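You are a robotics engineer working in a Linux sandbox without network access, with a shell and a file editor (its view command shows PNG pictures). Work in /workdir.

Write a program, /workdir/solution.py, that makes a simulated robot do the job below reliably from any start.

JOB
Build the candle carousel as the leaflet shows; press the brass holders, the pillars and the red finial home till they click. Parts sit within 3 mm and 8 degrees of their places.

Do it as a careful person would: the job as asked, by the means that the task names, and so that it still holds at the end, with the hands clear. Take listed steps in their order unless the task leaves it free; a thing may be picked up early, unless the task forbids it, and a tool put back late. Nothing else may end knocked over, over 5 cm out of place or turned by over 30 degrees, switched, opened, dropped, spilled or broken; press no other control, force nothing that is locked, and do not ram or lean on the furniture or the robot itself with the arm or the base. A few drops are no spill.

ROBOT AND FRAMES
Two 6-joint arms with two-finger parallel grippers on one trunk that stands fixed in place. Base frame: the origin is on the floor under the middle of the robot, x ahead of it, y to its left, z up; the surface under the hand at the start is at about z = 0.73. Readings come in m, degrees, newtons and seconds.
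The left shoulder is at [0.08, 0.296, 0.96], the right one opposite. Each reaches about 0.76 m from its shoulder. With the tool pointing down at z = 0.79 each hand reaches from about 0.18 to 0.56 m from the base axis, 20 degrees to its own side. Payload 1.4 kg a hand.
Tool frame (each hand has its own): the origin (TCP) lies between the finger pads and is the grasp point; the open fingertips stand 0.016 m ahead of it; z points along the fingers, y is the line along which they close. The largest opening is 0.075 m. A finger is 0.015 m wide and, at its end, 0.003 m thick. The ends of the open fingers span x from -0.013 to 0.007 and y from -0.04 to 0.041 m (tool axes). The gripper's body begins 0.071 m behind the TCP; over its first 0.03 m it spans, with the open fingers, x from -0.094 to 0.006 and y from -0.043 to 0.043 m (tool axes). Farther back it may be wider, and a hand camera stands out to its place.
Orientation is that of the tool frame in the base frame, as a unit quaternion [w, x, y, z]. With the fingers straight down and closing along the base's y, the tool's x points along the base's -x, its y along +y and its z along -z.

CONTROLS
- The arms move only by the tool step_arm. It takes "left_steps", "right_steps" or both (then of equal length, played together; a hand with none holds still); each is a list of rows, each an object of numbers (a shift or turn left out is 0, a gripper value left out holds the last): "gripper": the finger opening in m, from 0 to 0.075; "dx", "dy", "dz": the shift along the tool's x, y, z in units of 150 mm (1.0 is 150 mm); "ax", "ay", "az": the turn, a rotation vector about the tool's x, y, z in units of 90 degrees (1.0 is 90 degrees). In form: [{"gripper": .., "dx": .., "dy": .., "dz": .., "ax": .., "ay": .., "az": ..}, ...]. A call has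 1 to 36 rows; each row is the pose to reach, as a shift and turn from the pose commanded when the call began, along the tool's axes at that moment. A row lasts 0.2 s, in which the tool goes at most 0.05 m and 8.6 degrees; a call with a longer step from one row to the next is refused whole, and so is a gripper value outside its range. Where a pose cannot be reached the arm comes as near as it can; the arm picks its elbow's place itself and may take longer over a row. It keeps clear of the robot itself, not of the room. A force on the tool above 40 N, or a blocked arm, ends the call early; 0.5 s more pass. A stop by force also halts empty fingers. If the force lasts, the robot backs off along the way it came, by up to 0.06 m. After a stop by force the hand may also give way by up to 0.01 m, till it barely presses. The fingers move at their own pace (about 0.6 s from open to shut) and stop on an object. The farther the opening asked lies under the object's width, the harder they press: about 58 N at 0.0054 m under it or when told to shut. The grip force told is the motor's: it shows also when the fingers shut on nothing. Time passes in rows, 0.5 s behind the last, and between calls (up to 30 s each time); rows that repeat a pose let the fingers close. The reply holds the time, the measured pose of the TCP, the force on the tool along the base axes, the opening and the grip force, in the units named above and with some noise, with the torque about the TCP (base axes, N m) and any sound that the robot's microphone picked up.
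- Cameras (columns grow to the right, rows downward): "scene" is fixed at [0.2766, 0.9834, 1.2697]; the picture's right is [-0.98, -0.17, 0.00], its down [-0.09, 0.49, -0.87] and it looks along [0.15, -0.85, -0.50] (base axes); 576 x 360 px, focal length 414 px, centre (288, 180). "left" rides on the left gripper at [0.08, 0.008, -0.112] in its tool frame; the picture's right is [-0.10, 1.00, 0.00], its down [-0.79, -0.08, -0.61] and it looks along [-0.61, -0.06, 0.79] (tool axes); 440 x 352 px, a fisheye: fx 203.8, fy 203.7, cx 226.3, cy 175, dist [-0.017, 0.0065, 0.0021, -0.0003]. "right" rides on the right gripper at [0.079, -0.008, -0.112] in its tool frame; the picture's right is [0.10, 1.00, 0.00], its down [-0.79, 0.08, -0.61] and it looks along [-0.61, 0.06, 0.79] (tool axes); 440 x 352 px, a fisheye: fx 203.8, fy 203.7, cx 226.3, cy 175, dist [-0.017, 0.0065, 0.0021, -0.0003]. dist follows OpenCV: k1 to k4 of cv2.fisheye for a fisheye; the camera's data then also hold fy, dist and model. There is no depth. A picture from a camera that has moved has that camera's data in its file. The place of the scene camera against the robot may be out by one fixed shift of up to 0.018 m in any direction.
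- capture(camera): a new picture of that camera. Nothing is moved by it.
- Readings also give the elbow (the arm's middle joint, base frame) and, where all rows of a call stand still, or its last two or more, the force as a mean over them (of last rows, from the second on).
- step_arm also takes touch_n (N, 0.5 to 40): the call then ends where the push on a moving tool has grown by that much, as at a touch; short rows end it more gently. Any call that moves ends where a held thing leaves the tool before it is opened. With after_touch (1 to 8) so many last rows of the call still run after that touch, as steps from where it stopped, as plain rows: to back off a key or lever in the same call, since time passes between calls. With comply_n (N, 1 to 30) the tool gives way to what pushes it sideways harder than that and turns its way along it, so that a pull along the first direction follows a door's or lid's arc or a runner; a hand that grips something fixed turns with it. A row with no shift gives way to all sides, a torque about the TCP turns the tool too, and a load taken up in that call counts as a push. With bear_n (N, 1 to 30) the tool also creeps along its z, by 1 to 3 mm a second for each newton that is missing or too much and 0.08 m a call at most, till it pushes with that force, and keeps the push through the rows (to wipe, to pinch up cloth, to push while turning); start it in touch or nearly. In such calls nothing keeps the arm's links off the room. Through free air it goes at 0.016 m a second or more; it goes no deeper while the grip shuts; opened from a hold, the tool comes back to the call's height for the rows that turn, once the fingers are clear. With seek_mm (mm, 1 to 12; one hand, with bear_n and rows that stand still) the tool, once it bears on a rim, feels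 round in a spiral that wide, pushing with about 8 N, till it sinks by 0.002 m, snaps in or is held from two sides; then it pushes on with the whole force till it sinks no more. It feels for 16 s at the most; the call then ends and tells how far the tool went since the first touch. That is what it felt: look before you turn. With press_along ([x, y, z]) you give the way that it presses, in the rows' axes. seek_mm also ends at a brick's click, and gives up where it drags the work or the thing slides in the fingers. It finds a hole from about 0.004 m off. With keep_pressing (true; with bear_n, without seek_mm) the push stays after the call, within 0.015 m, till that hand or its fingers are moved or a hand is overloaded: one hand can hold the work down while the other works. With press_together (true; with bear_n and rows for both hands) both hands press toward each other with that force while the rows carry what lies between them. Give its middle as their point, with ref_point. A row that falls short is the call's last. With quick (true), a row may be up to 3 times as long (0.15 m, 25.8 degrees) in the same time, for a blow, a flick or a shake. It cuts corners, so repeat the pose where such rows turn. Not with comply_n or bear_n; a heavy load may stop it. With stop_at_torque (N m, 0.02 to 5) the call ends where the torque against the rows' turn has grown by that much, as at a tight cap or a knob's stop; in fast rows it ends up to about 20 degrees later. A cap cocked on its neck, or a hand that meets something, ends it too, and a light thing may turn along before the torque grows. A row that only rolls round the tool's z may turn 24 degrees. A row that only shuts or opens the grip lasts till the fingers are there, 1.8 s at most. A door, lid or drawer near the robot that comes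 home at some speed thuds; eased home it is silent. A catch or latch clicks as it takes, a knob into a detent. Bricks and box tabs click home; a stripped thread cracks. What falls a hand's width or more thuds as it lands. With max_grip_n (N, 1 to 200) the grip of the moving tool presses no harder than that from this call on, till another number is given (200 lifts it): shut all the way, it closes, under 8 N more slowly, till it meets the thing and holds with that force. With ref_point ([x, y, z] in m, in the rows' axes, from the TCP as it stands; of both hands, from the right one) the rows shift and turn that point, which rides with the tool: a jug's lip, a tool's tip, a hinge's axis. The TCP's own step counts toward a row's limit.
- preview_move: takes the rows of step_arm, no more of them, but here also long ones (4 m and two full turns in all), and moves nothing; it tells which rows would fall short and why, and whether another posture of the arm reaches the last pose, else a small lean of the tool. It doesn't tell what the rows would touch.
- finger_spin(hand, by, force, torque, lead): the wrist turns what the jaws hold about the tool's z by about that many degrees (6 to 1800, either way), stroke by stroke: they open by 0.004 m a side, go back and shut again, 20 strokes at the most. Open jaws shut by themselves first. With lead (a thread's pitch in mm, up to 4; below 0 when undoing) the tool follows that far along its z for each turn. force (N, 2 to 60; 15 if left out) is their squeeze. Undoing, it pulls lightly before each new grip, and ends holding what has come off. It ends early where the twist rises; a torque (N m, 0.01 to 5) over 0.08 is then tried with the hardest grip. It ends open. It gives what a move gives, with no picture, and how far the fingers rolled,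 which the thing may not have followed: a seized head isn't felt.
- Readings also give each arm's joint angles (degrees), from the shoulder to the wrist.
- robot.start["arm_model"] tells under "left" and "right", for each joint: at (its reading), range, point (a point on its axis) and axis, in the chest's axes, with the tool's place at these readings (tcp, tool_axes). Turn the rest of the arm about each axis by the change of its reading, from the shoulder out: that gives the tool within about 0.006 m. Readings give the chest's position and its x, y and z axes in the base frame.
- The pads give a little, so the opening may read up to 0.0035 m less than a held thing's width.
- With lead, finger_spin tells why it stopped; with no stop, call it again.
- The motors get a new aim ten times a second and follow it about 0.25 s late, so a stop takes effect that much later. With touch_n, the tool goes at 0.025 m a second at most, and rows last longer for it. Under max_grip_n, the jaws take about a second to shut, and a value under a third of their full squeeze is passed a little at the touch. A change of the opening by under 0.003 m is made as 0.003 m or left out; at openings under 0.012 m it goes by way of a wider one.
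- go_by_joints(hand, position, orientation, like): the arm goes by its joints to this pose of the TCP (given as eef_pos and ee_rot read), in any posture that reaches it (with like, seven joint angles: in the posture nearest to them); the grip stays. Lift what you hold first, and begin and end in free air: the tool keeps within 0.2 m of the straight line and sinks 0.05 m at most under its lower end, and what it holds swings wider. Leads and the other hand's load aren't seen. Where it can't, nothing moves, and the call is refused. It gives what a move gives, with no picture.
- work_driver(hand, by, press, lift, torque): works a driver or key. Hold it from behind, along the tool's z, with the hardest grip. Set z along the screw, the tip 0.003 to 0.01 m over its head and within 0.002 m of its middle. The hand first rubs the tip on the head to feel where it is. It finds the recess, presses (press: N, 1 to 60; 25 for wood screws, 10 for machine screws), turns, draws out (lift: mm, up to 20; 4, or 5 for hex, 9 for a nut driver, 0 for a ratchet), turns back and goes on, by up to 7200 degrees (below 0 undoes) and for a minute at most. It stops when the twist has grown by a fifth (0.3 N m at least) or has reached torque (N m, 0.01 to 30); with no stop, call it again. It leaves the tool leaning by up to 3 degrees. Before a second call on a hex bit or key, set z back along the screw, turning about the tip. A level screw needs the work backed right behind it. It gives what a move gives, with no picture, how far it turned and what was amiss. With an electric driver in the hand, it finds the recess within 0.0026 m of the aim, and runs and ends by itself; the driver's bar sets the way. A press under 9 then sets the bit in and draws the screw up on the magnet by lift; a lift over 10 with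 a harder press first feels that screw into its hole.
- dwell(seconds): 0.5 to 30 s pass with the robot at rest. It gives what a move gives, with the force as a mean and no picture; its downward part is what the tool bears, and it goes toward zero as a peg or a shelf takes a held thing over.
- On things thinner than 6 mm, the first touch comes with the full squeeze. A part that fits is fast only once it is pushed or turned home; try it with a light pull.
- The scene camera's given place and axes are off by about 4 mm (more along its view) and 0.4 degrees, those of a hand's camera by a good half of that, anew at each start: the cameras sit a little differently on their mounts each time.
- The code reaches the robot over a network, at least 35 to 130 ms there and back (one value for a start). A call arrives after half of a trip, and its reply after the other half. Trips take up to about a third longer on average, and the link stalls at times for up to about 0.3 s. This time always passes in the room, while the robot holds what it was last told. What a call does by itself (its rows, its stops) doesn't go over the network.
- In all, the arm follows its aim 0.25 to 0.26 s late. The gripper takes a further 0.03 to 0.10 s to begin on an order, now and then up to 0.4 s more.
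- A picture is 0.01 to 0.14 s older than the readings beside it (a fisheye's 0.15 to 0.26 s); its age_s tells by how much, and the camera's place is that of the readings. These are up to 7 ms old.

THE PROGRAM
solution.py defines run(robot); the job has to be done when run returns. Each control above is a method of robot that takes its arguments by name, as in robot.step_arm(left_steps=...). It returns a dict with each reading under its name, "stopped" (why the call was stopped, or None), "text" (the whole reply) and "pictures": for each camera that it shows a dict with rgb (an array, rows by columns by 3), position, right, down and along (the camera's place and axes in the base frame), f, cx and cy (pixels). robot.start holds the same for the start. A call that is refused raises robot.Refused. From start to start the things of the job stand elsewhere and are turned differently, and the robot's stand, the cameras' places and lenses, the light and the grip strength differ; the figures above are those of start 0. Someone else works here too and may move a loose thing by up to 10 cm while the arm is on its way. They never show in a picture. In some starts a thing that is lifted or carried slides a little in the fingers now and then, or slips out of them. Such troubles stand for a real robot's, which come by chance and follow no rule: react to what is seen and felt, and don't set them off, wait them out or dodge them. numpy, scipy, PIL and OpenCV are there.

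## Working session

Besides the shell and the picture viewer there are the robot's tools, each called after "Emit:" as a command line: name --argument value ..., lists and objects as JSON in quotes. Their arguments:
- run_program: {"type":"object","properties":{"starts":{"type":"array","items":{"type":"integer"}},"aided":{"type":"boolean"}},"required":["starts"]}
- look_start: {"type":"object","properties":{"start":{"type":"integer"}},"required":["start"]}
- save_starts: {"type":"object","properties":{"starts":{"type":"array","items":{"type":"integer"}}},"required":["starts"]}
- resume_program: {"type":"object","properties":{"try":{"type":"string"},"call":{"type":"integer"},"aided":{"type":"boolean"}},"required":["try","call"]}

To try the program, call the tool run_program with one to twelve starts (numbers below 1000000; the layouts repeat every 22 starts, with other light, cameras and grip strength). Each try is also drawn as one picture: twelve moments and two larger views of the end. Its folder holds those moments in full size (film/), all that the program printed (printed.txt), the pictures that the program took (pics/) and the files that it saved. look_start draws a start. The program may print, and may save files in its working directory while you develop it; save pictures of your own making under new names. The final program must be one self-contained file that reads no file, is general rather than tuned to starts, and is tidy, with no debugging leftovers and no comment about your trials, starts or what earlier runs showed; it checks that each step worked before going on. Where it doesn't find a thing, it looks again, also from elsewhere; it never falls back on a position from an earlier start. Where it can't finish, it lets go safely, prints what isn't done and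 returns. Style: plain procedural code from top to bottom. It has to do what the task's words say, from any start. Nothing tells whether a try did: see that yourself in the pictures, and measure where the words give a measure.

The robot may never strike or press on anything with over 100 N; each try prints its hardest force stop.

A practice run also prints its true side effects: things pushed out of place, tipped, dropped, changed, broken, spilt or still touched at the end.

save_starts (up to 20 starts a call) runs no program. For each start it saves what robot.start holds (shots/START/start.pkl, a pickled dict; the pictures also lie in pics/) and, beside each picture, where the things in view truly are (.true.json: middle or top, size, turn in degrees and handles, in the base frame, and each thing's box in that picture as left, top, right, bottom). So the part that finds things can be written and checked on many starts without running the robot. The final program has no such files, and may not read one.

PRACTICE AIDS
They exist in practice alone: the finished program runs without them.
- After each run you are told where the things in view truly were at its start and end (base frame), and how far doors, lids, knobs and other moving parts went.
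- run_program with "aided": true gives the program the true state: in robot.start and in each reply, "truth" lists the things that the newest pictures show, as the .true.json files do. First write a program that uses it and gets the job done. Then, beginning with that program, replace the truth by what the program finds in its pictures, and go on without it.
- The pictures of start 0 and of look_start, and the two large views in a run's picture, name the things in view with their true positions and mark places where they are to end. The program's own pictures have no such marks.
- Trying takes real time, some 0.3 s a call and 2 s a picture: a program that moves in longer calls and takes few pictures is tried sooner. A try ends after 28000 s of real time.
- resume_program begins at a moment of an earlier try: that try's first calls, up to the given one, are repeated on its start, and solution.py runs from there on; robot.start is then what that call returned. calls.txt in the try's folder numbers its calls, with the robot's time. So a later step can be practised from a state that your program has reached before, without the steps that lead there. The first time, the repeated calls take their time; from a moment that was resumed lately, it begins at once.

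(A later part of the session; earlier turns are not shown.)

```bash
cd /workdir && cat src/50_arm.py
```

```text
# ---------------------------------------------------------------- what the arms read, and where they truly are

WIDE = .075
BACKLASH = np.radians([.35, 0, 0, 0, 0, 0])
DRIFT = spread(1.1, .25)
STIFFNESS = np.array([80, 80, 80, 10, 10, 10])
JOINT = np.eye(6)
MOUNT = {'left': pose((.0795, .0077, -.1121), turn(np.radians([-28.45, -31.36, 91.76]))),
         'right': pose((.0795, -.0077, -.1121), turn(np.radians([-30.58, -27.72, 81.08])))}
# the outline of a fingertip as its camera sees it (mm, y from the finger's inner face)
TIP = np.array([(-31.1, 0, -21.4), (-21.1, 0, -5.4), (-14.2, 0, 3.7), (-8.2, .4, 13.7), (4.8, .8, 18.6), (4.8, 3.8, 16.7),
                (4.8, 5.4, 7.7), (4.8, 7.2, -3.3), (4.8, 11.2, -17.3)]) / 1000


def read_joints(reply, hand):
    """The joint readings, sharpened by the finer reading of the tool's pose."""
    a, s = np.radians(reply[hand + '_joint angles']), -SIDE[hand]
    q = np.array([s * a[0], a[1], a[3], a[4], s * (a[5] - np.pi / 2), s * a[6]])
    read = pose(reply[hand + '_eef_pos'] + ARM[hand]['error'][6:9], Rotation.from_quat(np.roll(reply[hand + '_ee_rot'], -1)).as_matrix())
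    weight = np.repeat([1e4, 1.2e3], 3)
    J = np.vstack([jacobian(hand, q, read[:3, 3]) * weight[:, None], np.eye(6) / 6e-4])
    return q + np.linalg.lstsq(J, np.r_[change(forward(hand, q), read) * weight, np.zeros(6)], rcond=None)[0]


def wake(robot):
    """An arm's error has 20 terms: 6 joint offsets, the shoulder's shift (3) and lean (2), 3 for sag and 6 local ones."""
    WORLD.clear()
    TRIED.clear()
    for hand in SIDE:
        sizes = np.r_[np.radians([2, 1.2, 1.2, 2.5, 2.5, 2.5]), .014, .014, .005, .008, .008, .04, .03, .1, np.sqrt(np.diag(DRIFT))]
        arm = ARM[hand] = dict(error=np.zeros(20), cov=np.diag(sizes ** 2), slack=np.zeros(6), mount=MOUNT[hand], mount_cov=spread(2.5, .001),
                               lag=np.radians([.43, .53, 1.09, 1.29, 1.1, .91]), sag=np.radians([0, -.26, -.19, -.07, 0, 0]), still=True, jolts=0)
        arm['q'] = arm['aim'] = read_joints(robot.start, hand)
    note(robot.start)
    resume(robot)


def error_gain(hand, q, point):
    """How the pose of a point that rides on the tool depends on the terms of the arm's error."""
    T, J, eye = forward(hand, q), jacobian(hand, q, point), np.eye(3)
    sag = J * jacobian(hand, q, apply(T, (-.03, 0, -.12)))[2]
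    lean = np.vstack([np.cross(eye, point - shoulder(hand)).T, eye])
    local = np.vstack([np.cross(eye, point - T[:3, 3]).T, eye])
    return np.hstack([J, np.eye(6, 3), lean[:, :2], sag[:, 1:4], np.eye(6, 3), local])


def reckon(hand):
    arm = ARM[hand]
    q = arm['q'] + arm['slack'] + arm['error'][:6]
    T = forward(hand, q)
    arm['T'] = moved(T, error_gain(hand, q, T[:3, 3])[:, 9:] @ arm['error'][9:])
    arm['true'] = inverse(hand, arm['T'])


def note(reply):
    """Takes in a reply. What is known of an arm's local error fades as the arm moves on."""
    SOUNDS.extend(line for line in reply['text'].splitlines() if line.startswith('heard'))
    for hand, arm in ARM.items():
        q = read_joints(reply, hand)
        keep = np.exp(-max(travel(q, arm['q']) - .0005, 0) / .2)
        fade = np.r_[np.ones(14), np.full(6, keep)]
        arm['error'], arm['cov'] = arm['error'] * fade, arm['cov'] * np.outer(fade, fade)
        arm['cov'][14:, 14:] += (1 - keep ** 2) * DRIFT
        arm['slack'] = np.clip(arm['slack'] - (q - arm['q']), -BACKLASH / 2, BACKLASH / 2)
        arm.update(q=q, opening=reply[hand + '_opening'], force=np.array(reply[hand + '_wrist_force']), angles=list(reply[hand + '_joint angles']))
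        reckon(hand)
    return reply


def follow(hand, view):
    """Sets the hand to where its fresh view was taken from."""
    ARM[hand]['error'][14:] += change(where(hand), view['T'] @ inv(ARM[hand]['mount']))
    reckon(hand)


def learn(hand, H, expected, view):
    """Updates the arm's error from a camera pose that was expected and then measured."""
    arm = ARM[hand]
    S = H @ arm['cov'] @ H.T
    gain = arm['cov'] @ H.T @ np.linalg.inv(S)
    arm['error'] = arm['error'] + gain @ change(expected, view['T'])
    arm['cov'] = arm['cov'] - gain @ (S - view['cov']) @ gain.T
    reckon(hand)
    follow(hand, view)


def calibrate(hand, view):
    """Finds the camera's place on its hand from the outline of the empty fingers."""
    arm, rows = ARM[hand], []
    for side in (-1, 1):
        P = (TIP + [0, arm['opening'] / 2, 0]) * [1, side, 1]
        rows += [np.r_[a + f * (b - a), (a - b) * side] for a, b in zip(P[:-1], P[1:]) for f in (.125, .375, .625, .875)]
    X, tangent = np.split(np.array(rows), 2, 1)
    bare = dict(view, T=arm['mount'])
    for sigma in (4, 2, 1):
        edge = dict(X=X, side=unit(np.cross(X - bare['T'][:3, 3], tangent)), want=np.tile([0, 0, 1.2], (len(X), 1)))
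        d, quality, gain = search(bare, edge, sigma)
        x, cov = solve(-twist(gain, X, bare['T']), d, quality, sigma, np.linalg.inv(arm['mount_cov']), change(arm['mount'], bare['T']))
        bare['T'] = moved(bare['T'], x)
    arm['mount'], arm['mount_cov'] = bare['T'], cov + spread(.4, .001)


def hide_hand(view, hand, border):
    T, half = where(hand), ARM[hand]['opening'] / 2
    for side in (-1, 1):
        levels = [[(x, side * (half + y / 1000), z / 1000) for x in (far / 1000, .007) for y in (0, thick)] for z, far, thick in [(16, -4, 3)] + FINGER + [(-75, -94, 26)]]
        for a, b in zip(levels[:-1], levels[1:]):
            hide(view, apply(T, a + b), border)


def hide_arm(view, hand):
    X, radius = arm_balls(hand, ARM[hand]['true'], WRIST)
    for x, r in zip(X, radius):
        across = np.linalg.svd((x - view['T'][:3, 3])[None])[2][1:]
        if norm(x - view['T'][:3, 3]) > 1.5 * r:
            hide(view, x + (r + .004) * ring(1, 1)[0][:, :2] @ across, 2)


def hide_trunk(view, hand):
    height, width = view['mask'].shape
    y, x = np.mgrid[2:height:4, 2:width:4]
    index = cast(trunk(hand), view['T'][:3, 3], rays(view, np.column_stack([x.ravel(), y.ravel()])))[1]
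    view['mask'][cv2.resize(cv2.dilate(np.uint8(index >= 0).reshape(x.shape), np.ones((3, 3))), (width, height)) > 0] = 0


def shoot(robot, hand, bare=False):
    """A picture from where the hand is believed to be, with the robot masked out."""
    if not ARM[hand]['still'] or not ARM[OTHER[hand]]['still']:
        note(robot.dwell(seconds=.5))
        for arm in ARM.values():
            arm['still'] = True
    view = develop(robot.capture(camera=hand)['pictures'][hand])
    if bare:
        calibrate(hand, view)
    view['T'], view['hand'] = where(hand) @ ARM[hand]['mount'], hand
    hide_hand(view, hand, 2)
    hide_hand(view, OTHER[hand], 1)
    hide_arm(view, OTHER[hand])
    hide_trunk(view, hand)
    return view


def place_view(hand, view, touched=False):
    """Locates a view's camera against the kit; this also corrects the arm's error. After a touch, arm and base may have given way."""
    arm, expected = ARM[hand], view['T']
    H = error_gain(hand, arm['true'], expected[:3, 3])
    arm['cov'][14:, 14:] += spread(2, .5) if touched else spread(.3, .08)
    base = where('base')
    locate(view, H @ arm['cov'] @ H.T, spread((2, 2, .01), (.01, .01, 1)) if touched else spread((.1, .1, .01), (.01, .01, .05)))
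    if view['fit'] > .25:
        learn(hand, H, expected, view)
    else:
        view['T'], view['cov'] = expected, H @ arm['cov'] @ H.T
        put('base', base)
    return view


def look(robot, hand, bare=False, touched=False):
    return place_view(hand, shoot(robot, hand, bare), touched)


# ---------------------------------------------------------------- moving

def steps_for(hand, Q, opening=None):
    """The rows of step_arm that lead through the motor aims Q."""
    steps = inv(forward(hand, ARM[hand]['aim'])) @ forward(hand, Q)
    turns = rotvec(steps[:, :3, :3])
    for i in range(1, len(turns)):
        turns[i] = min(turns[i], turns[i] - 2 * np.pi * unit(turns[i]), key=lambda v: norm(v - turns[i - 1]))
    values = np.hstack([steps[:, :3, 3] / .15, turns / (np.pi / 2)])
    fingers = {} if opening is None else {'gripper': float(opening)}
    return {hand + '_steps': [dict(zip(('dx', 'dy', 'dz', 'ax', 'ay', 'az'), row), **fingers) for row in values.tolist()]}


def preview(robot, hand, Q):
    """What the robot says to these true joint angles as a path."""
    Q = Q[np.unique(np.linspace(0, len(Q) - 1, 30).round().astype(int))] - (ARM[hand]['true'] - ARM[hand]['q'])
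    try:
        text = robot.preview_move(**steps_for(hand, np.clip(Q, LOW, HIGH)))['text']
    except robot.Refused:
        return 'fall short'
    if 'fall short' in text or leeway(Q[-1]) <= 0: say('   preview', D(Q[-1]).round(), len(Q), text[:200])  #D
    return text if leeway(Q[-1]) > 0 else text + ' fall short'


def resume(robot):
    """Sets the aims of both arms to where they are; at the start and after a stop they are not known."""
    for hand, arm in ARM.items():
        arm['aim'], arm['still'] = arm['q'], False
        T = forward(hand, arm['aim'])
        try:
            reply = note(robot.go_by_joints(hand=hand, position=(T[:3, 3] - arm['error'][6:9]).tolist(), like=arm['angles'],
                                            orientation=np.roll(Rotation.from_matrix(T[:3, :3]).as_quat(), 1).tolist()))
            heard(hand, reply)  #D
        except robot.Refused as refusal:
            say('resume refused', refusal)  #D
            continue
        if reply['stopped']:
            arm['aim'] = arm['q']


def command(robot, hand, Q, opening=None, **options):
    """Sends rows of motor aims; tells whether all of them ran."""
    arm, Q = ARM[hand], np.array([confine(hand, q) for q in Q])
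    steps = inv(forward(hand, np.vstack([arm['aim'], Q[:-1]]))) @ forward(hand, Q)
    counts = np.maximum(norm(steps[:, :3, 3]) / .13, norm(rotvec(steps[:, :3, :3])) / .41).astype(int) + 1
    Q = np.vstack([np.linspace(a, b, n + 1)[1:] for a, b, n in zip([arm['aim'], *Q], Q, counts)])
    while True:
        turned = norm(rotvec((inv(forward(hand, arm['aim'])) @ forward(hand, Q[:36]))[:, :3, :3]))
        count = max(np.cumprod(turned < 2.3).sum(), 1)
        before = dict(arm)  #D
        try:
            reply = note(robot.step_arm(**steps_for(hand, Q[:count], opening), quick=True, **options))
        except robot.Refused as refusal:
            say('   REFUSED', refusal)  #D
            return False
        record(hand, before, Q[:count], reply)  #D
        arm['aim'], arm['still'], Q = Q[count - 1], False, Q[count:]
        heard(hand, reply)  #D
        if reply['stopped'] or 'out of reach' in reply['text']:
            arm['jolts'] += 'force' in str(reply['stopped'])
            resume(robot)
            if 'left the tool' in reply['text'] and opening is None:
                grip(robot, hand, 0)
            return False
        if not len(Q):
            return True


def friction(hand, q):
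    """By how much each joint trails its aim. At the shoulder this grows with the weight that it bears."""
    weight = np.sin(np.cumsum(q[..., 1:4], -1) - [0, .24, 0]) @ np.radians([1, .61, .2])
    return ARM[hand]['lag'] + np.abs(weight)[..., None] * JOINT[1]


def drive(robot, hand, Q, opening=None):
    """Follows true joint angles row by row. Each aim leads by the joint's friction, which is learned from long moves."""
    arm, ways = ARM[hand], [np.zeros(6)]
    Q = np.asarray(Q) - (arm['true'] - arm['q'] - arm['slack'])
    for step in np.diff(np.vstack([arm['q'] + arm['slack'], Q]), axis=0):
        ways.append(np.clip(ways[-1] + step / np.radians(.08), -1, 1))
    ways = np.array(ways[1:])
    Q = Q + ways * BACKLASH / 2
    if not command(robot, hand, Q + ways * friction(hand, Q) + arm['sag'], opening):
        return False
    if travel(Q[0], Q[-1]) > .08:
        short = .06 * np.clip(Q[-1] - arm['q'], -.007, .007) * (np.abs(ways[-4:].sum(0)) == 4)
        arm['lag'], arm['sag'] = arm['lag'] + short * ways[-1], arm['sag'] + short * (arm['sag'] != 0)
    return True


def ease(Q, step=.035):
    """Rows along the waypoints Q that start and end gently."""
    s = np.r_[0, np.cumsum(np.maximum(travel(Q[1:], Q[:-1]), np.abs(np.diff(Q, axis=0)).sum(1) * .12) + 1e-9)]
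    f = np.linspace(0, 1, int(np.ceil(1.4 * s[-1] / step)) + 3)[1:]
    f = f - .8 * np.sin(2 * np.pi * f) / (2 * np.pi)
    return np.stack([np.interp(f * s[-1], s, column) for column in Q.T], 1)


def go(robot, hand, T, opening=None):
    """Takes the hand to a pose along a free path, if it can a plain one; tells whether there was one.
    A load that has twice stopped the arm is not dragged any farther."""
    goal = inverse(hand, T)
    if ARM[hand]['jolts'] > 1 and laden(hand):
        return False
    for margin, attempts in ((.03, 0), (.02, 0), (.03, 120), (.045, 120), (.018, 200), (.01, 200)) if leeway(goal) > -1 else ():
        path = route(hand, goal, margin, attempts)
        Q = path and ease(np.array([ARM[hand]['true']] + path))
        if path and 'fall short' not in preview(robot, hand, Q):
            return drive(robot, hand, Q, opening)
    say('no way for', hand, T[:3, 3], 'leeway %.0f' % leeway(goal), 'gaps', room(hand, np.array([ARM[hand]['true'], goal]), own_balls(hand), obstacles(hand)) * 1000)  #D
    return False


def straight(hand, T0, T1, n):
    x = change(T0, T1)
    return inverse(hand, np.array([moved(T0, f * x) for f in np.linspace(0, 1, n + 1)[1:]]))


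def glide(robot, hand, T, step=.008, opening=None):
    """Moves the hand along a straight line."""
    Q = straight(hand, where(hand), T, 10)
    return drive(robot, hand, ease(np.vstack([ARM[hand]['true'], Q]), step), opening)


def grip(robot, hand, opening, force=200):
    arm = ARM[hand]
    return command(robot, hand, [arm['q'] + arm['sag']] * (5 if force > 50 else 9), opening, max_grip_n=force)


def nudge(robot, hand, dq):
    """A small step of some joints. For the smallest steps, a short pulse frees the joint from its friction for a moment."""
    arm, way = ARM[hand], np.sign(dq)
    gain, onset, soft = np.array([.53, .55, .5, .45, .5, .5]), np.radians([.19, .06, 0, -.08, .05, 0]), np.radians([.12, .1, .2, .2, .24, .2])
    dq, lag = dq + (arm['slack'] + way * BACKLASH / 2) * np.abs(way), friction(hand, arm['true'])
    small = np.abs(dq) < np.radians([.5, .4, 0, .6, .6, 0])
    pulse = way * (1.5 * lag + onset + soft * np.log(np.expm1(np.abs(dq * small) / gain / soft) + .01)) + .7 * arm['sag'] * np.abs(way)
    rest, lead = arm['q'] + arm['sag'], dq + way * lag
    command(robot, hand, [rest, rest + np.where(small, pulse, lead), rest + np.where(small, dq, lead)])


def settle(robot, hand, points, targets, tolerance, tries):
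    """Nudges points of the tool to their targets until they are within the tolerance along x, y and z.
    Each nudge uses those joints that promise the least miss."""
    for _ in range(tries):
        at = apply(where(hand), points).reshape(-1, 3)
        miss = (targets - at) / tolerance
        if norm(miss).max() < 1:
            return
        J, options = np.array([jacobian(hand, ARM[hand]['true'], x) for x in at]), []
        J, miss = np.vstack([*J[:, :3] / tolerance[:, None], J[0, 3:] / np.radians(3)]), np.r_[miss.ravel(), 0, 0, 0]
        for used in itertools.product((0, 1), repeat=6):
            dq = np.linalg.lstsq(J * used, miss, rcond=None)[0] * used
            doubt = np.minimum(np.radians([.06, .14, .3, .08, .05, .15]) + .2 * np.abs(dq), np.radians([.15, .2, .3, .25, .2, .15]) + .05 * np.abs(dq))
            barred = not any(used) or leeway(ARM[hand]['q'] + dq) < min(leeway(ARM[hand]['q']), -1)
            options.append((norm(J @ dq - miss) ** 2 + .5 * np.sum((J * doubt * used) ** 2) + 1e3 * barred, dq))
        nudge(robot, hand, min(options, key=lambda option: option[0])[1])
```

```bash
cd /workdir && cat tmp/o1.txt | tail -n 5; cat src/72_seek.py src/80_plan.py
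```

```text
# ---------------------------------------------------------------- finding loose parts

# how a part may lie: degrees between its axis and the vertical
RESTS = {'holder': (0, 42, 105, 180), 'fir': (0, 90, 101), 'finial': (0, 90, 114), 'candle': (0, 90), 'pillar': (0, 90),
         'turntable': (0, 29, 42, 108), 'fan': (0,), 'crossbar': (0,), 'base': (0,)}
SHADES = np.array([[.5, -.5, 0], [.5, .5, .35], [0, 0, 1]])


def shown(kind):
    return [body for body in SHAPES[kind] if body['role'] in VISIBLE]


def middle(name):
    return apply(where(name), apply(SHAPES[WORLD[name]['kind']][0]['T'], SHAPES[WORLD[name]['kind']][0]['middle']))


def resting(kind, R):
    """How high a part's origin lies above the ground when it is turned by R."""
    if kind == 'crossbar':
        return np.abs(R[..., 2, :]) @ SHAPES[kind][0]['size'] / 2 - R[..., 2, :] @ SHAPES[kind][0]['middle']
    r, z = np.vstack([body['profile'] for body in shown(kind) if 'profile' in body]).T
    return (r * norm(R[..., :2, 2])[..., None] - z * R[..., 2, 2, None]).max(-1)


def grounds(X):
    """The heights of table, mat, base and turntable, each with the mask of the points X that may rest on it."""
    x, y, _ = apply(inv(where('kit')), X).T
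    off_mat = np.maximum(np.abs(x + .02) - .17, np.abs(y) - .4)
    off_base = norm(X[:, :2] - where('base')[:2, 3]) - .108
    on_table = (x > -.245) & (x < .19) & (y < .455) & (y > -.58)
    return [(TABLE, on_table & (off_mat > -.003)), (MAT, (off_mat < .015) & (off_base > 0)), (MAT + .02, off_base < .005),
            (MAT + .04, (off_base < -.058) & seated('turntable'))]


def evidence(view, without):
    """For each material, from -1 to 1: how much more each pixel looks like it than like the known scene; and that scene's depth."""
    y, x = np.mgrid[:224:2, :view['mask'].shape[1]:2]
    scene, names = bodies(VISIBLE, without) + [b for b in bodies(('solid',)) if b['colour'] == 'room'], list(MATERIALS)
    depth, index = cast(scene, view['T'][:3, 3], rays(view, np.column_stack([x.ravel(), y.ravel()]) + .5))
    label = np.array([-1 if b['role'] == 'solid' else names.index(b['colour']) for b in scene] + [names.index('room')])[index]
    depth, label = [a.reshape(x.shape).repeat(2, 0).repeat(2, 1) for a in (depth, label)]
    colours, usable = view['colours'][:224], (view['mask'][:224] > 0) & (label >= 0)
    mat = usable & (label == 0)
    shades = (colours - np.median(colours[mat] if mat.any() else colours.reshape(-1, 3), 0)) @ SHADES.T
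    like = [(1 + (((shades - SHADES @ m[:3]) / m[3:]) ** 2).sum(2) / 5) ** -4 / np.prod(m[3:]) for m in MATERIALS.values()]
    for name, weight in (('white', 8000), ('rack', 1500)):
        like[names.index(name)] += weight * (view['image'][:224].min(2) > 230)
    like[names.index('red')] += like.pop()
    known = sum((cv2.dilate(np.float32(label == i), np.ones((3, 3))) + .05) * p for i, p in enumerate(like)) + 1
    return {name: np.float32((1.05 * p - known) / (.95 * p + known) * usable) for name, p in zip(names, like)}, depth


def sightings(kind, views, proofs, count):
    """The likeliest places of the middles of parts of this kind, by the colour of their main body."""
    body, step = shown(kind)[-1 if kind == 'fan' else 0], .004
    x, y = np.meshgrid(np.arange(-.27, .2, step), np.arange(-.58, .48, step), indexing='ij')
    X = apply(where('kit'), np.column_stack([x.ravel(), y.ravel(), 0 * x.ravel()]))
    width = .06 if kind == 'fan' else .5 * norm(body['size'][::2]) if kind == 'crossbar' else .7 * body['profile'][:, 0].max()
    options = []
    for height in (0, .013, .03):
        total, seen = 0, .7
        for view, (proof, _) in zip(views, proofs):
            uv = project(view, (X + UP * height).reshape(x.shape + (3,)))
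            total += lookup(np.pad(np.maximum(proof[body['colour']], 0), ((0, 1), (0, 0))), uv)
            seen += lookup(view['mask'], uv)
        options.append(cv2.GaussianBlur(np.float32(total / seen), (0, 0), .7 * width / step).ravel())
    score, found = np.max(options, 0) - 2 * ~np.any([ok for _, ok in grounds(X)], 0), []
    while len(found) < count and score.max() > .03:
        i = score.argmax()
        found.append(X[i] + UP * (0, .013, .03)[np.argmax(options, 0)[i]])
        score[norm(X - X[i]) < width + .018] = -2
    return found


def match(kind, views, proofs, point, radius):
    """Lays each way in which the part may rest near a point over the views; returns scores and poses, best first."""
    parts, turns = shown(kind), {'fan': range(0, 36, 6), 'crossbar': range(0, 180, 6)}.get(kind, range(0, 360, 15))
    R = np.array([spin(2, np.radians(a)) @ spin(1, np.radians(t)) for t in RESTS[kind] for a in (turns if t % 180 or kind in ('fan', 'crossbar') else [0])])
    centre = SHAPES[kind][0]['middle']
    reach = max(norm(apply(b['T'], b['middle']) - centre) + b['reach'] for b in parts[:3])
    x, y = np.meshgrid(*[np.linspace(-radius, radius, 21)] * 2)
    X = point * [1, 1, 0] + np.column_stack([x.ravel(), y.ravel(), 0 * x.ravel()])
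    X = np.vstack([X[ok] + UP * z for z, ok in grounds(X)])
    if not len(X):
        return []
    T = pose(UP * resting(kind, R[:, :3, :3])[:, None] - apply(R, centre[None])[:, 0] * [1, 1, 0]) @ R
    heights, total, area = apply(T, centre[None])[:, 0], np.zeros((len(T), len(X))), np.zeros(len(T))
    for view, (proof, depth) in zip(views, proofs):
        eye, at = view['T'][:3, 3], project(view, point)
        scale = 1.1 * view['f'][0] / norm(point - eye)
        if not lookup(cv2.dilate(view['mask'], np.ones((9, 9))), at[None]):
            continue
        pixel = max(reach * scale / 24, .7)
        inner, outer = [np.arange(-n, n + 1) * pixel for n in (int(reach * scale / pixel) + 2, int((reach + 1.5 * radius + .03) * scale / pixel) + 4)]
        D, uv = rays(view, at + np.dstack(np.meshgrid(inner, inner)).reshape(-1, 2)), at + np.dstack(np.meshgrid(outer, outer))
        open_ = lookup(np.float32(depth > norm(point - eye) - .015), uv) * (np.abs(uv - view['centre']) < [220, 175]).all(2) * (uv[..., 1] < 223)
        patches = {b['colour']: np.float32(lookup(proof[b['colour']], uv) * open_) for b in parts}
        for i in range(len(T)):
            _, index = cast([dict(b, T=pose(point - heights[i]) @ T[i] @ b['T']) for b in parts], eye, D)
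            label = np.array([b['colour'] for b in parts] + [''])[index].reshape(len(inner), -1)
            scores = sum(cv2.matchTemplate(patch, np.float32(label == colour), cv2.TM_CCORR) for colour, patch in patches.items())
            total[i] += lookup(scores, (project(view, X + heights[i]) - at) / pixel + (len(scores) - 1) / 2)[:] * pixel ** 2
            area[i] += (index >= 0).sum() * pixel ** 2 * (lookup(view['mask'], uv) * open_)[len(scores) // 2:, len(scores) // 2:][:len(inner), :len(inner)][label != ''].mean()
    best = total.argmax(1)
    return sorted([(total[i, j] / (np.median(area) + 30), pose(X[j]) @ T[i]) for i, j in enumerate(best)], key=lambda item: -item[0])


def cover(name, views, proofs):
    """How well the colours within the thing's outline agree with it: the sum over its pixels in plain sight, and their number."""
    parts, total, area = [b for b in bodies(VISIBLE) if b['names'][0] == name], 0, 0
    for view, (proof, depth) in zip(views, proofs):
        size = int(1.2 * view['f'][0] * max(norm(apply(b['T'], b['middle']) - middle(name)) + b['reach'] for b in parts) / norm(middle(name) - view['T'][:3, 3]))
        offsets = np.arange(-size, size + 1, 1 + size // 40)
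        uv = (project(view, middle(name)).round() + np.dstack(np.meshgrid(offsets, offsets)).reshape(-1, 2)).astype(int)
        uv = uv[(uv >= 0).all(1) & (uv < depth.shape[::-1]).all(1)]
        t, index = cast(parts, view['T'][:3, 3], rays(view, uv))
        seen = (t < depth[uv[:, 1], uv[:, 0]]) & (view['mask'][uv[:, 1], uv[:, 0]] > 0)
        if WORLD[name]['kind'] == 'crossbar':
            grazing = np.abs(rays(view, uv) @ where(name)[:3, 2]) < .3
            seen &= ~grazing | (apply(inv(where(name)), view['T'][:3, 3] + rays(view, uv) * np.minimum(t, 9)[:, None])[:, 2] < .0102)
        total += sum(proof[b['colour']][uv[:, 1], uv[:, 0]][seen & (index == i)].sum() for i, b in enumerate(parts)) * (1 + size // 40) ** 2
        area += seen.sum() * (1 + size // 40) ** 2
    return total, area


def face_holes(views, tip=None):
    """Turns the turntable to where its empty holes are darkest and its firs greenest. The tip of a sunken peg also marks a hole."""
    T, turns = where('turntable'), np.radians(np.arange(0, 360, 2))
    X = apply(T @ spin(2, turns), np.array([[*FIR_HOLES[0], 34]]) / 1000)
    around, stem = X + np.vstack([np.zeros(3), .0057 * ring(1, 1)[0] @ T[:3, :3].T]), X + np.outer([.013, .027, .039], T[:3, 2])
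    dark, green = np.zeros(len(X)) if tip is None else np.exp(-(norm((X - tip)[:, 0, :2]) / .004) ** 2), np.zeros(len(X))
    for view in views:
        proof, depth = evidence(view, ('turntable',))
        uv, front = project(view, around), np.float32(depth > norm(X - view['T'][:3, 3]).min() - .004) * view['mask'][:224]
        light, white = lookup(view['colours'], uv)[..., 2], lookup(proof['green'], uv).max(1) < 0
        dark += np.clip(np.sort(light[:, 1:], 1)[:, 1] - light[:, 0], 0, .5) * lookup(front, uv[:, 0]) * white
        green += lookup(proof['green'] * front, project(view, stem)).mean(1)
    dark, green = [sum(np.roll(a, i) for i in range(-n, n + 1)) / (2 * n + 1) for a, n in ((dark, 1), (green, 7))]
    firs = [apply(thing['T'], np.zeros(3)) for thing in WORLD.values() if thing['parent'] == 'turntable' and thing['kind'] == 'fir']
    score = sum(np.roll(.6 * green if any(norm(1000 * fir[:2] - hole) < 10 for fir in firs) else dark, -60 * i) for i, hole in enumerate(FIR_HOLES))
    put('turntable', T @ spin(2, turns[np.argmax(score - .15 * np.minimum(turns, 2 * np.pi - turns))]))


def examine(name, views, guesses, doubt=None):
    """Measures a part from each of some guesses at its pose and keeps the best, with its lead over the best that lies otherwise.
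    Tells whether edges and colours agree with that."""
    thing, proofs, results = WORLD[name], [evidence(view, (name,)) for view in views], []
    for T in guesses:
        put(name, T)
        shift = (3, 3, 4 if thing['kind'] == 'turntable' and len(views) > 1 else 1)
        free = {name: spread(shift, (.8, .8, 4) if abs(T[2, 2]) > .99 else (2.5, 2.5, 7)) if doubt is None else doubt}
        share = fit(free, views, wide=True)
        if thing['kind'] == 'turntable':
            face_holes(views)
            share = fit(free, views)
        results.append((share - .1 * (T[2, 2] < -.9) + .03 * (doubt is not None and not results),) + cover(name, views, proofs) + (where(name),))
    scale = np.median([area for _, _, area, _ in results]) + 30
    scores = [share + .5 * total / scale for share, total, _, _ in results]
    share, total, area, T = results[np.argmax(scores)]
    put(name, T)
    thing['lead'] = max(scores) - max([score for score, result in zip(scores, results) if angle(result[3][:3, 2], T[:3, 2]) > 25], default=0)
    say('   examine', name, len(views), 'lead %.2f' % thing['lead'], ' '.join('t%.0f:%.2f+%.2f' % (angle(r[3][:3, 2], UP), r[0], r[1] / scale) for _, r in sorted(zip(scores, results), key=lambda x: -x[0])[:4]))  #D
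    colour = total / (area + 30)
    return min(share, colour) > .15 and share + colour > .6 or share > (.45 if leash(thing['kind']) > .02 else .6) and colour > .03


def distinct(matches, count):
    """The best matches for each way of resting, up to `count` of each that differ clearly in their heading."""
    kept = []
    for score, T in matches:
        alike = [other for other in kept if abs(other[2, 2] - T[2, 2]) < .01]
        if len(alike) < count and score > matches[0][0] - .3 and all(angle(T[:3, 2], other[:3, 2]) > 30 for other in alike):
            kept.append(T)
    return kept


def nearest(views, point, count):
    """The indices of the nearest views that show a point."""
    showing = [i for i, view in enumerate(views) if lookup(view['mask'], project(view, point[None]))[0]]
    return sorted(showing, key=lambda i: norm(views[i]['T'][:3, 3] - point))[:count]


def leash(kind):
    """How far from a sighting a part's middle may lie."""
    return .035 if kind in ('fan', 'turntable', 'crossbar', 'pillar', 'base') else .018


def spot(names, views):
    """Enters those of the missing parts that the views show."""
    for kind in dict.fromkeys(name.split()[0] for name in names):
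        wanted, proofs = [name for name in names if name.split()[0] == kind], [evidence(view, ()) for view in views]
        found = [([(.11, in_kit(*place))], [views[i] for i in nearest(views, in_kit(*place)[:3, 3] + .02 * UP, 3)]) for place in PACKED.get(kind, ())]
        for point in sightings(kind, views, proofs, len(wanted) + 3):
            near = nearest(views, point, 3)
            found.append((match(kind, [views[i] for i in near], [proofs[i] for i in near], point, leash(kind)), [views[i] for i in near]))
        for matches, near in sorted([item for item in found if all(item) and item[0][0][0] > .1], key=lambda item: -item[0][0][0]):
            point = apply(matches[0][1], SHAPES[kind][0]['middle'])
            if wanted and all(norm(middle(other) - point) > .02 for other in WORLD if WORLD[other]['kind'] == kind):
                add(wanted[0], matches[0][1])
                if examine(wanted[0], near, distinct(matches, 2)):
                    WORLD[wanted.pop(0)]['views'] = near
                else:
                    del WORLD[wanted[0]]


def still_there(name, view):
    """Checks and refines a part's pose with a close view, and with the earlier ones if it has not moved."""
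    thing, before, point = WORLD[name], where(name), middle(name)
    views, guesses = [view], [before]
    if not thing['parent']:
        proofs = [evidence(view, (name,))]
        matches, (total, area) = match(thing['kind'], views, proofs, point, .018), cover(name, views, proofs)
        matches = matches if matches and matches[0][0] > .2 else []
        stayed = total > .4 * (area + 30) or matches and norm(apply(matches[0][1], SHAPES[thing['kind']][0]['middle']) - point) < .014
        views += [old for old in thing['views'] if stayed and norm(old['T'][:3, 3] - view['T'][:3, 3]) > .04][:3]
        if thing['kind'] in ('pillar', 'candle') and abs(before[2, 2]) < .5:
            guesses.append(pose(point) @ spin(2, np.pi) @ pose(-point) @ before)
        guesses += distinct(matches, 3)
    if examine(name, views, guesses):
        thing['views'] = views
        return True
    put(name, before)
    return False


def hidden(name, view):
    """Whether most of a part is out of a view's sight."""
    X, eye = apply(where(name), load_balls(WORLD[name]['kind'])[:, :3]), view['T'][:3, 3]
    in_sight = (cast(bodies(VISIBLE, [name]), eye, unit(X - eye))[0] > norm(X - eye)) * lookup(view['mask'], project(view, X))
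    return WORLD[name]['kind'] != 'fan' and in_sight.mean() < .5


def look_closer(robot, name):
    """Checks a loose part with a close view from a new side."""
    point, views = middle(name), WORLD[name]['views']
    hand = min(SIDE, key=lambda h: norm(point - SHOULDER[h]))
    make_room(robot, hand)
    watch(robot, hand, point[None], point - (views[0]['T'] if views else where(hand))[:3, 3])
    view = look(robot, hand, bare=True)
    return still_there(name, view) or hidden(name, view)


PARTS = ['fan', 'turntable', 'crossbar'] + [f'{kind} {i}' for kind, n in (('pillar', 2), ('fir', 3), ('holder', 4), ('candle', 4)) for i in range(n)] + ['finial']
SURVEY = [('left', -120, 120), ('left', -90, 340), ('right', -120, -110), ('right', -60, -370)]


def survey(robot, views=(), near=None):
    """Looks over the table until every part is known; if given, first around the point `near`. Tells whether all are."""
    views = list(views)
    for attempt in range(3):
        places = [(hand, in_kit(x + 40 * attempt, y + 50 * (0, 1, -1)[attempt])[:3, 3]) for hand, x, y in SURVEY]
        if near is not None and not attempt:
            hand = min(SIDE, key=lambda h: norm(near - SHOULDER[h]))
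            places = [(hand, near + [0, y, 0]) for y in (-.06, .06)]
        for hand, point in places:
            make_room(robot, hand)
            views.append(look_down(robot, hand, point, 25 * (0, 1, -1)[attempt]))
        spot([name for name in PARTS if name not in WORLD], views)
        if all(name in WORLD for name in PARTS):
            return True
    return False


# ---------------------------------------------------------------- choosing how to hold a part

PAD = np.array([-.002, 0, .008])
# in mm: the width between the pads, the opening to come and go with, the places along the part to hold it by, and how deep it sits in its seat
GRIPS = {'holder': (21.4, 40, (21, 24), 9), 'pillar': (17.6, 32, (62, 82, 117), 11), 'turntable': (7, 32, (100, 130), 23.5),
         'fir': (26, 39, (20, 24), 7), 'candle': (14, 28, (38, 48), 16), 'crossbar': (25, 36, (-68, -26, 0, 18, 26, 68), 58),
         'fan': (30, 44, (27, 30), 40), 'finial': (19.6, 33, (9, 12, 15), 9)}
# the rests on which a part may be laid down for a new grip
LAYS = {'holder': (42, 105), 'fir': (90,), 'finial': (0, 90), 'candle': (90,), 'pillar': (90,), 'turntable': (29,), 'fan': (0,), 'crossbar': (0,)}
REGRIP = 1.6  # the cost of laying a part down for a better grip
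TUMBLE = 12  # the cost of laying it down anyhow, to see how it comes to rest


def likes(kind):
    """The turns about its axis that leave a part alike."""
    return spin(2, np.radians(range(0, 360, {'turntable': 120, 'crossbar': 180}.get(kind, 10))))


@functools.cache
def holds(kind):
    """The ways to hold a part, as tool poses in its frame."""
    width, _, places, _ = GRIPS[kind]
    if kind == 'crossbar':
        return np.array([pose((0, y / 1000, .005)) @ spin(1, np.radians(across)) @ pointing(np.zeros(3), 90, along) @ pose(-PAD - UP * less)
                         for y in places for along in range(-32, 49, 8) for across in (0, 12, -12, 18, -18, 22, -22, 25, -25, 28, -28, 31, -31)
                         for less in (.002, .004, .0065)[:2 if across else 3]])
    yaws, shallow, palm = (range(0, 120, 12), (0,), .015) if kind == 'turntable' else ((0,), (0, .003), .004)
    limit = 175 if kind in ('finial', 'fir') else 119
    G = np.array([pointing(UP * s / 1000, yaw, tilt) @ pose(-PAD - UP * less) for s in places for tilt in range(-limit, limit + 1, 7) for yaw in yaws for less in shallow])
    balls = hand_balls(width / 1000)
    X = apply(G, balls[:, :3]).reshape(-1, 3)
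    gap = np.min([distance(body, X) for body in SHAPES[kind] if 'profile' in body], 0).reshape(len(G), -1) - balls[:, 3]
    by_flange = [pointing(UP * .0107, 0, tilt) @ pose(-PAD) for tilt in range(-175, 180, 10) if kind == 'holder' and abs(tilt) > 50]
    return np.array([*G[(gap > np.where(balls[:, 2] < -.07, palm, -.0007)).all(1)], *by_flange])


def awkward(kind, G):
    """How ill the holds G suit the seating of a part. The crossbar may tip over between pads that do not lie flat on its sides."""
    lean, roll = np.degrees(np.arctan2(-G[:, 2, 0], -G[:, 2, 2])), np.abs(G[:, 2, 1])
    pad = apply(G, PAD[None])[:, 0]
    loose = 80 * np.abs(pad[:, 2] - .005) + (pad[:, 1] / .08) ** 2 + 2.5 * (roll > .1) + 4 * (roll > .45) if kind == 'crossbar' else 80 * norm(pad[:, :2])
    return (lean / np.where(lean > 0, 50, 32)) ** 2 + (roll / .45) ** 2 + (norm(pad) / .14) ** 2 + loose


def backed(T, length):
    return T @ pose((0, 0, -length))


def opening_for(name):
    return GRIPS[WORLD[name]['kind']][1] / 1000 - .0015 * min(WORLD[name]['boldness'], 3)


def strain(hand, name, T, rise):
    """How tight it is for the open hand to reach the tool poses T along its fingers, and to rise from them; infinite where it cannot."""
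    shape, T, boldness = T.shape[:-2], T.reshape(-1, 4, 4), WORLD[name]['boldness']
    give = min(boldness, 3)
    cost, live = np.full(len(T), np.inf), np.nonzero(T[:, 2, 2] < -.2)[0]
    live = live[leeway(inverse(hand, T[live])) + give > 2]
    T = T[live]
    Q = inverse(hand, np.array([T, backed(T, .02), backed(T, .05), pose(UP * rise / 2) @ T, pose(UP * rise) @ T]))
    slack, gap = leeway(Q).min(0) + give, np.full(len(live), .015)
    scene = obstacles(hand, [name], False) + arm_bodies(OTHER[hand], inverse(OTHER[hand], parking(OTHER[hand])[0]), WIDE, -8)
    balls = hand_balls(opening_for(name))
    for q in Q:
        good = (slack > 2) & (gap > .0005)
        gap[good] = np.minimum(gap[good], room(hand, q[good], balls, scene, .007 - .002 * give, .015) + .0008 * min(boldness, 6))
    good = (slack > 2) & (gap > .0005)
    stretch = np.maximum(62 - np.degrees(Q[0, good, 2]), 0) / 25
    cost[live[good]] = (.003 / (gap[good] + .001)) ** 2 + (4 / slack[good]) ** 2 + stretch ** 2
    return cost.reshape(shape)


def seating(hand, name, G, seats):
    """For each hold: the cost of the best way to seat the part, and the part's pose then."""
    kind = WORLD[name]['kind']
    goals = (np.array(seats)[:, None] @ likes(kind)).reshape(-1, 4, 4)
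    cost = 2 * strain(hand, name, goals @ G[:, None], GRIPS[kind][3] / 1000 + .014) + .4 * angle(goals[:, :3, 2], goals[0, :3, 2])
    return cost.min(1) + awkward(kind, G), goals[cost.argmin(1)]


def free_rests(name, G=None, n=3000):
    """Poses in which the part could lie on the mat, clear of all else; given a hold, those in which that hold points down."""
    kind, headings = WORLD[name]['kind'], RNG.uniform(-180, 180, n)
    if G is None:
        R, lift = spin(2, np.radians(headings)) @ spin(1, np.radians(RNG.choice(LAYS[kind], n))), 0
    else:
        R, lift = pointing(np.zeros(3), headings / 3, RNG.uniform(0, 35, n)) @ pose(R=G[:3, :3].T), RNG.uniform(0, .012, n)
    T = where('kit') @ pose(np.column_stack([RNG.uniform(-.16, .05, n), RNG.uniform(-.36, .36, n), resting(kind, R[:, :3, :3]) + lift])) @ R
    balls = load_balls(kind)
    X = apply(T, balls[:, :3]).reshape(-1, 3)
    gap = np.min([distance(b, X) for b in bodies(('seen', 'solid'), [name]) if b['colour'] != 'mat'], 0).reshape(n, -1) - balls[:, 3]
    on_mat = (np.abs(apply(inv(where('kit')), X)[:, :2] + [.02, 0]) < [.16, .39]).all(1).reshape(n, -1)
    gap = np.minimum(gap.min(1), .018) * on_mat.all(1)
    order = np.argsort(-gap, kind='stable')[:max(45000 // len(holds(kind)), 40)]
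    return T[order[gap[order] > .008]]


def laying(hand, name, G, rests):
    """The cost of the hand at each rest with each hold, and the part's pose then. The crossbar may be set on its edge, to fall flat."""
    kind = WORLD[name]['kind']
    goals = rests[:, None] @ spin(2, np.radians([0, 120, 240] if kind == 'turntable' else [0, 180]))
    if kind == 'crossbar':
        goals = np.hstack([goals @ pose(UP * .012 * abs(np.sin(a))) @ spin(1, a) for a in np.radians([0, 14, -14, 28, -28])])
    cost = strain(hand, name, goals @ G[:, None, None], .03) + .02 * angle(goals[..., :3, 2], goals[:, :1, :3, 2]) * (kind == 'crossbar')
    return cost.min(2), goals[np.arange(len(rests)), cost.argmin(2)]


def detours(name, seats):
    """Rests for the part, each with the cost of seating it from there."""
    rests, G = free_rests(name), holds(WORLD[name]['kind'])
    G = G[np.abs(G[:, 2, 1]) < .1]
    direct, at_rest = [np.concatenate([costs(hand, name, G, goals)[0] for hand in SIDE]) for costs, goals in ((seating, seats), (laying, rests))]
    onward = direct
    for _ in range(2):
        values = (at_rest + onward[:, None]).min(0) + REGRIP
        onward = np.minimum(direct, (at_rest + values).min(1))
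    return rests[np.isfinite(values)], values[np.isfinite(values)]


def choose(hand, name, G, seats, detour):
    """For each hold: the cost of the rest of the work, the pose to bring the part to, and whether that is its seat."""
    cost, goals = seating(hand, name, G, seats)
    if detour is None or not len(detour[0]):
        return cost, goals, np.full(len(G), True)
    lay, poses = laying(hand, name, G, detour[0])
    best, ways = (lay + detour[1]).argmin(1), np.arange(len(G))
    via = lay[ways, best] + detour[1][best]
    return np.minimum(cost, via), np.where((cost <= via)[:, None, None], goals, poses[ways, best]), cost <= via


def plan(name, seats, detour=None):
    """The best way to take a loose part: its cost, the hand and the tool's pose."""
    kind, options = WORLD[name]['kind'], [(np.inf, None, None)]
    for hand in SIDE:
        T = where(name) @ likes(kind) @ holds(kind)[:, None]
        taking = strain(hand, name, T, .04)
        for tried in TRIED.get(name, ()):
            taking += 1.5 * np.exp(-(angle(T[..., :3, 1] * np.sign(T[..., :3, 1] @ tried[:3, 1])[..., None], tried[:3, 1]) + angle(T[..., :3, 2], tried[:3, 2])) / 25)
        ways = np.nonzero(np.isfinite(taking.min(1)))[0]
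        if len(ways):
            cost = taking[ways].min(1) + np.minimum(choose(hand, name, holds(kind)[ways], seats, detour)[0], TUMBLE)
            way = ways[cost.argmin()]
            options.append((cost.min(), hand, T[way, taking[way].argmin()]))
    return min(options, key=lambda option: option[0])
```

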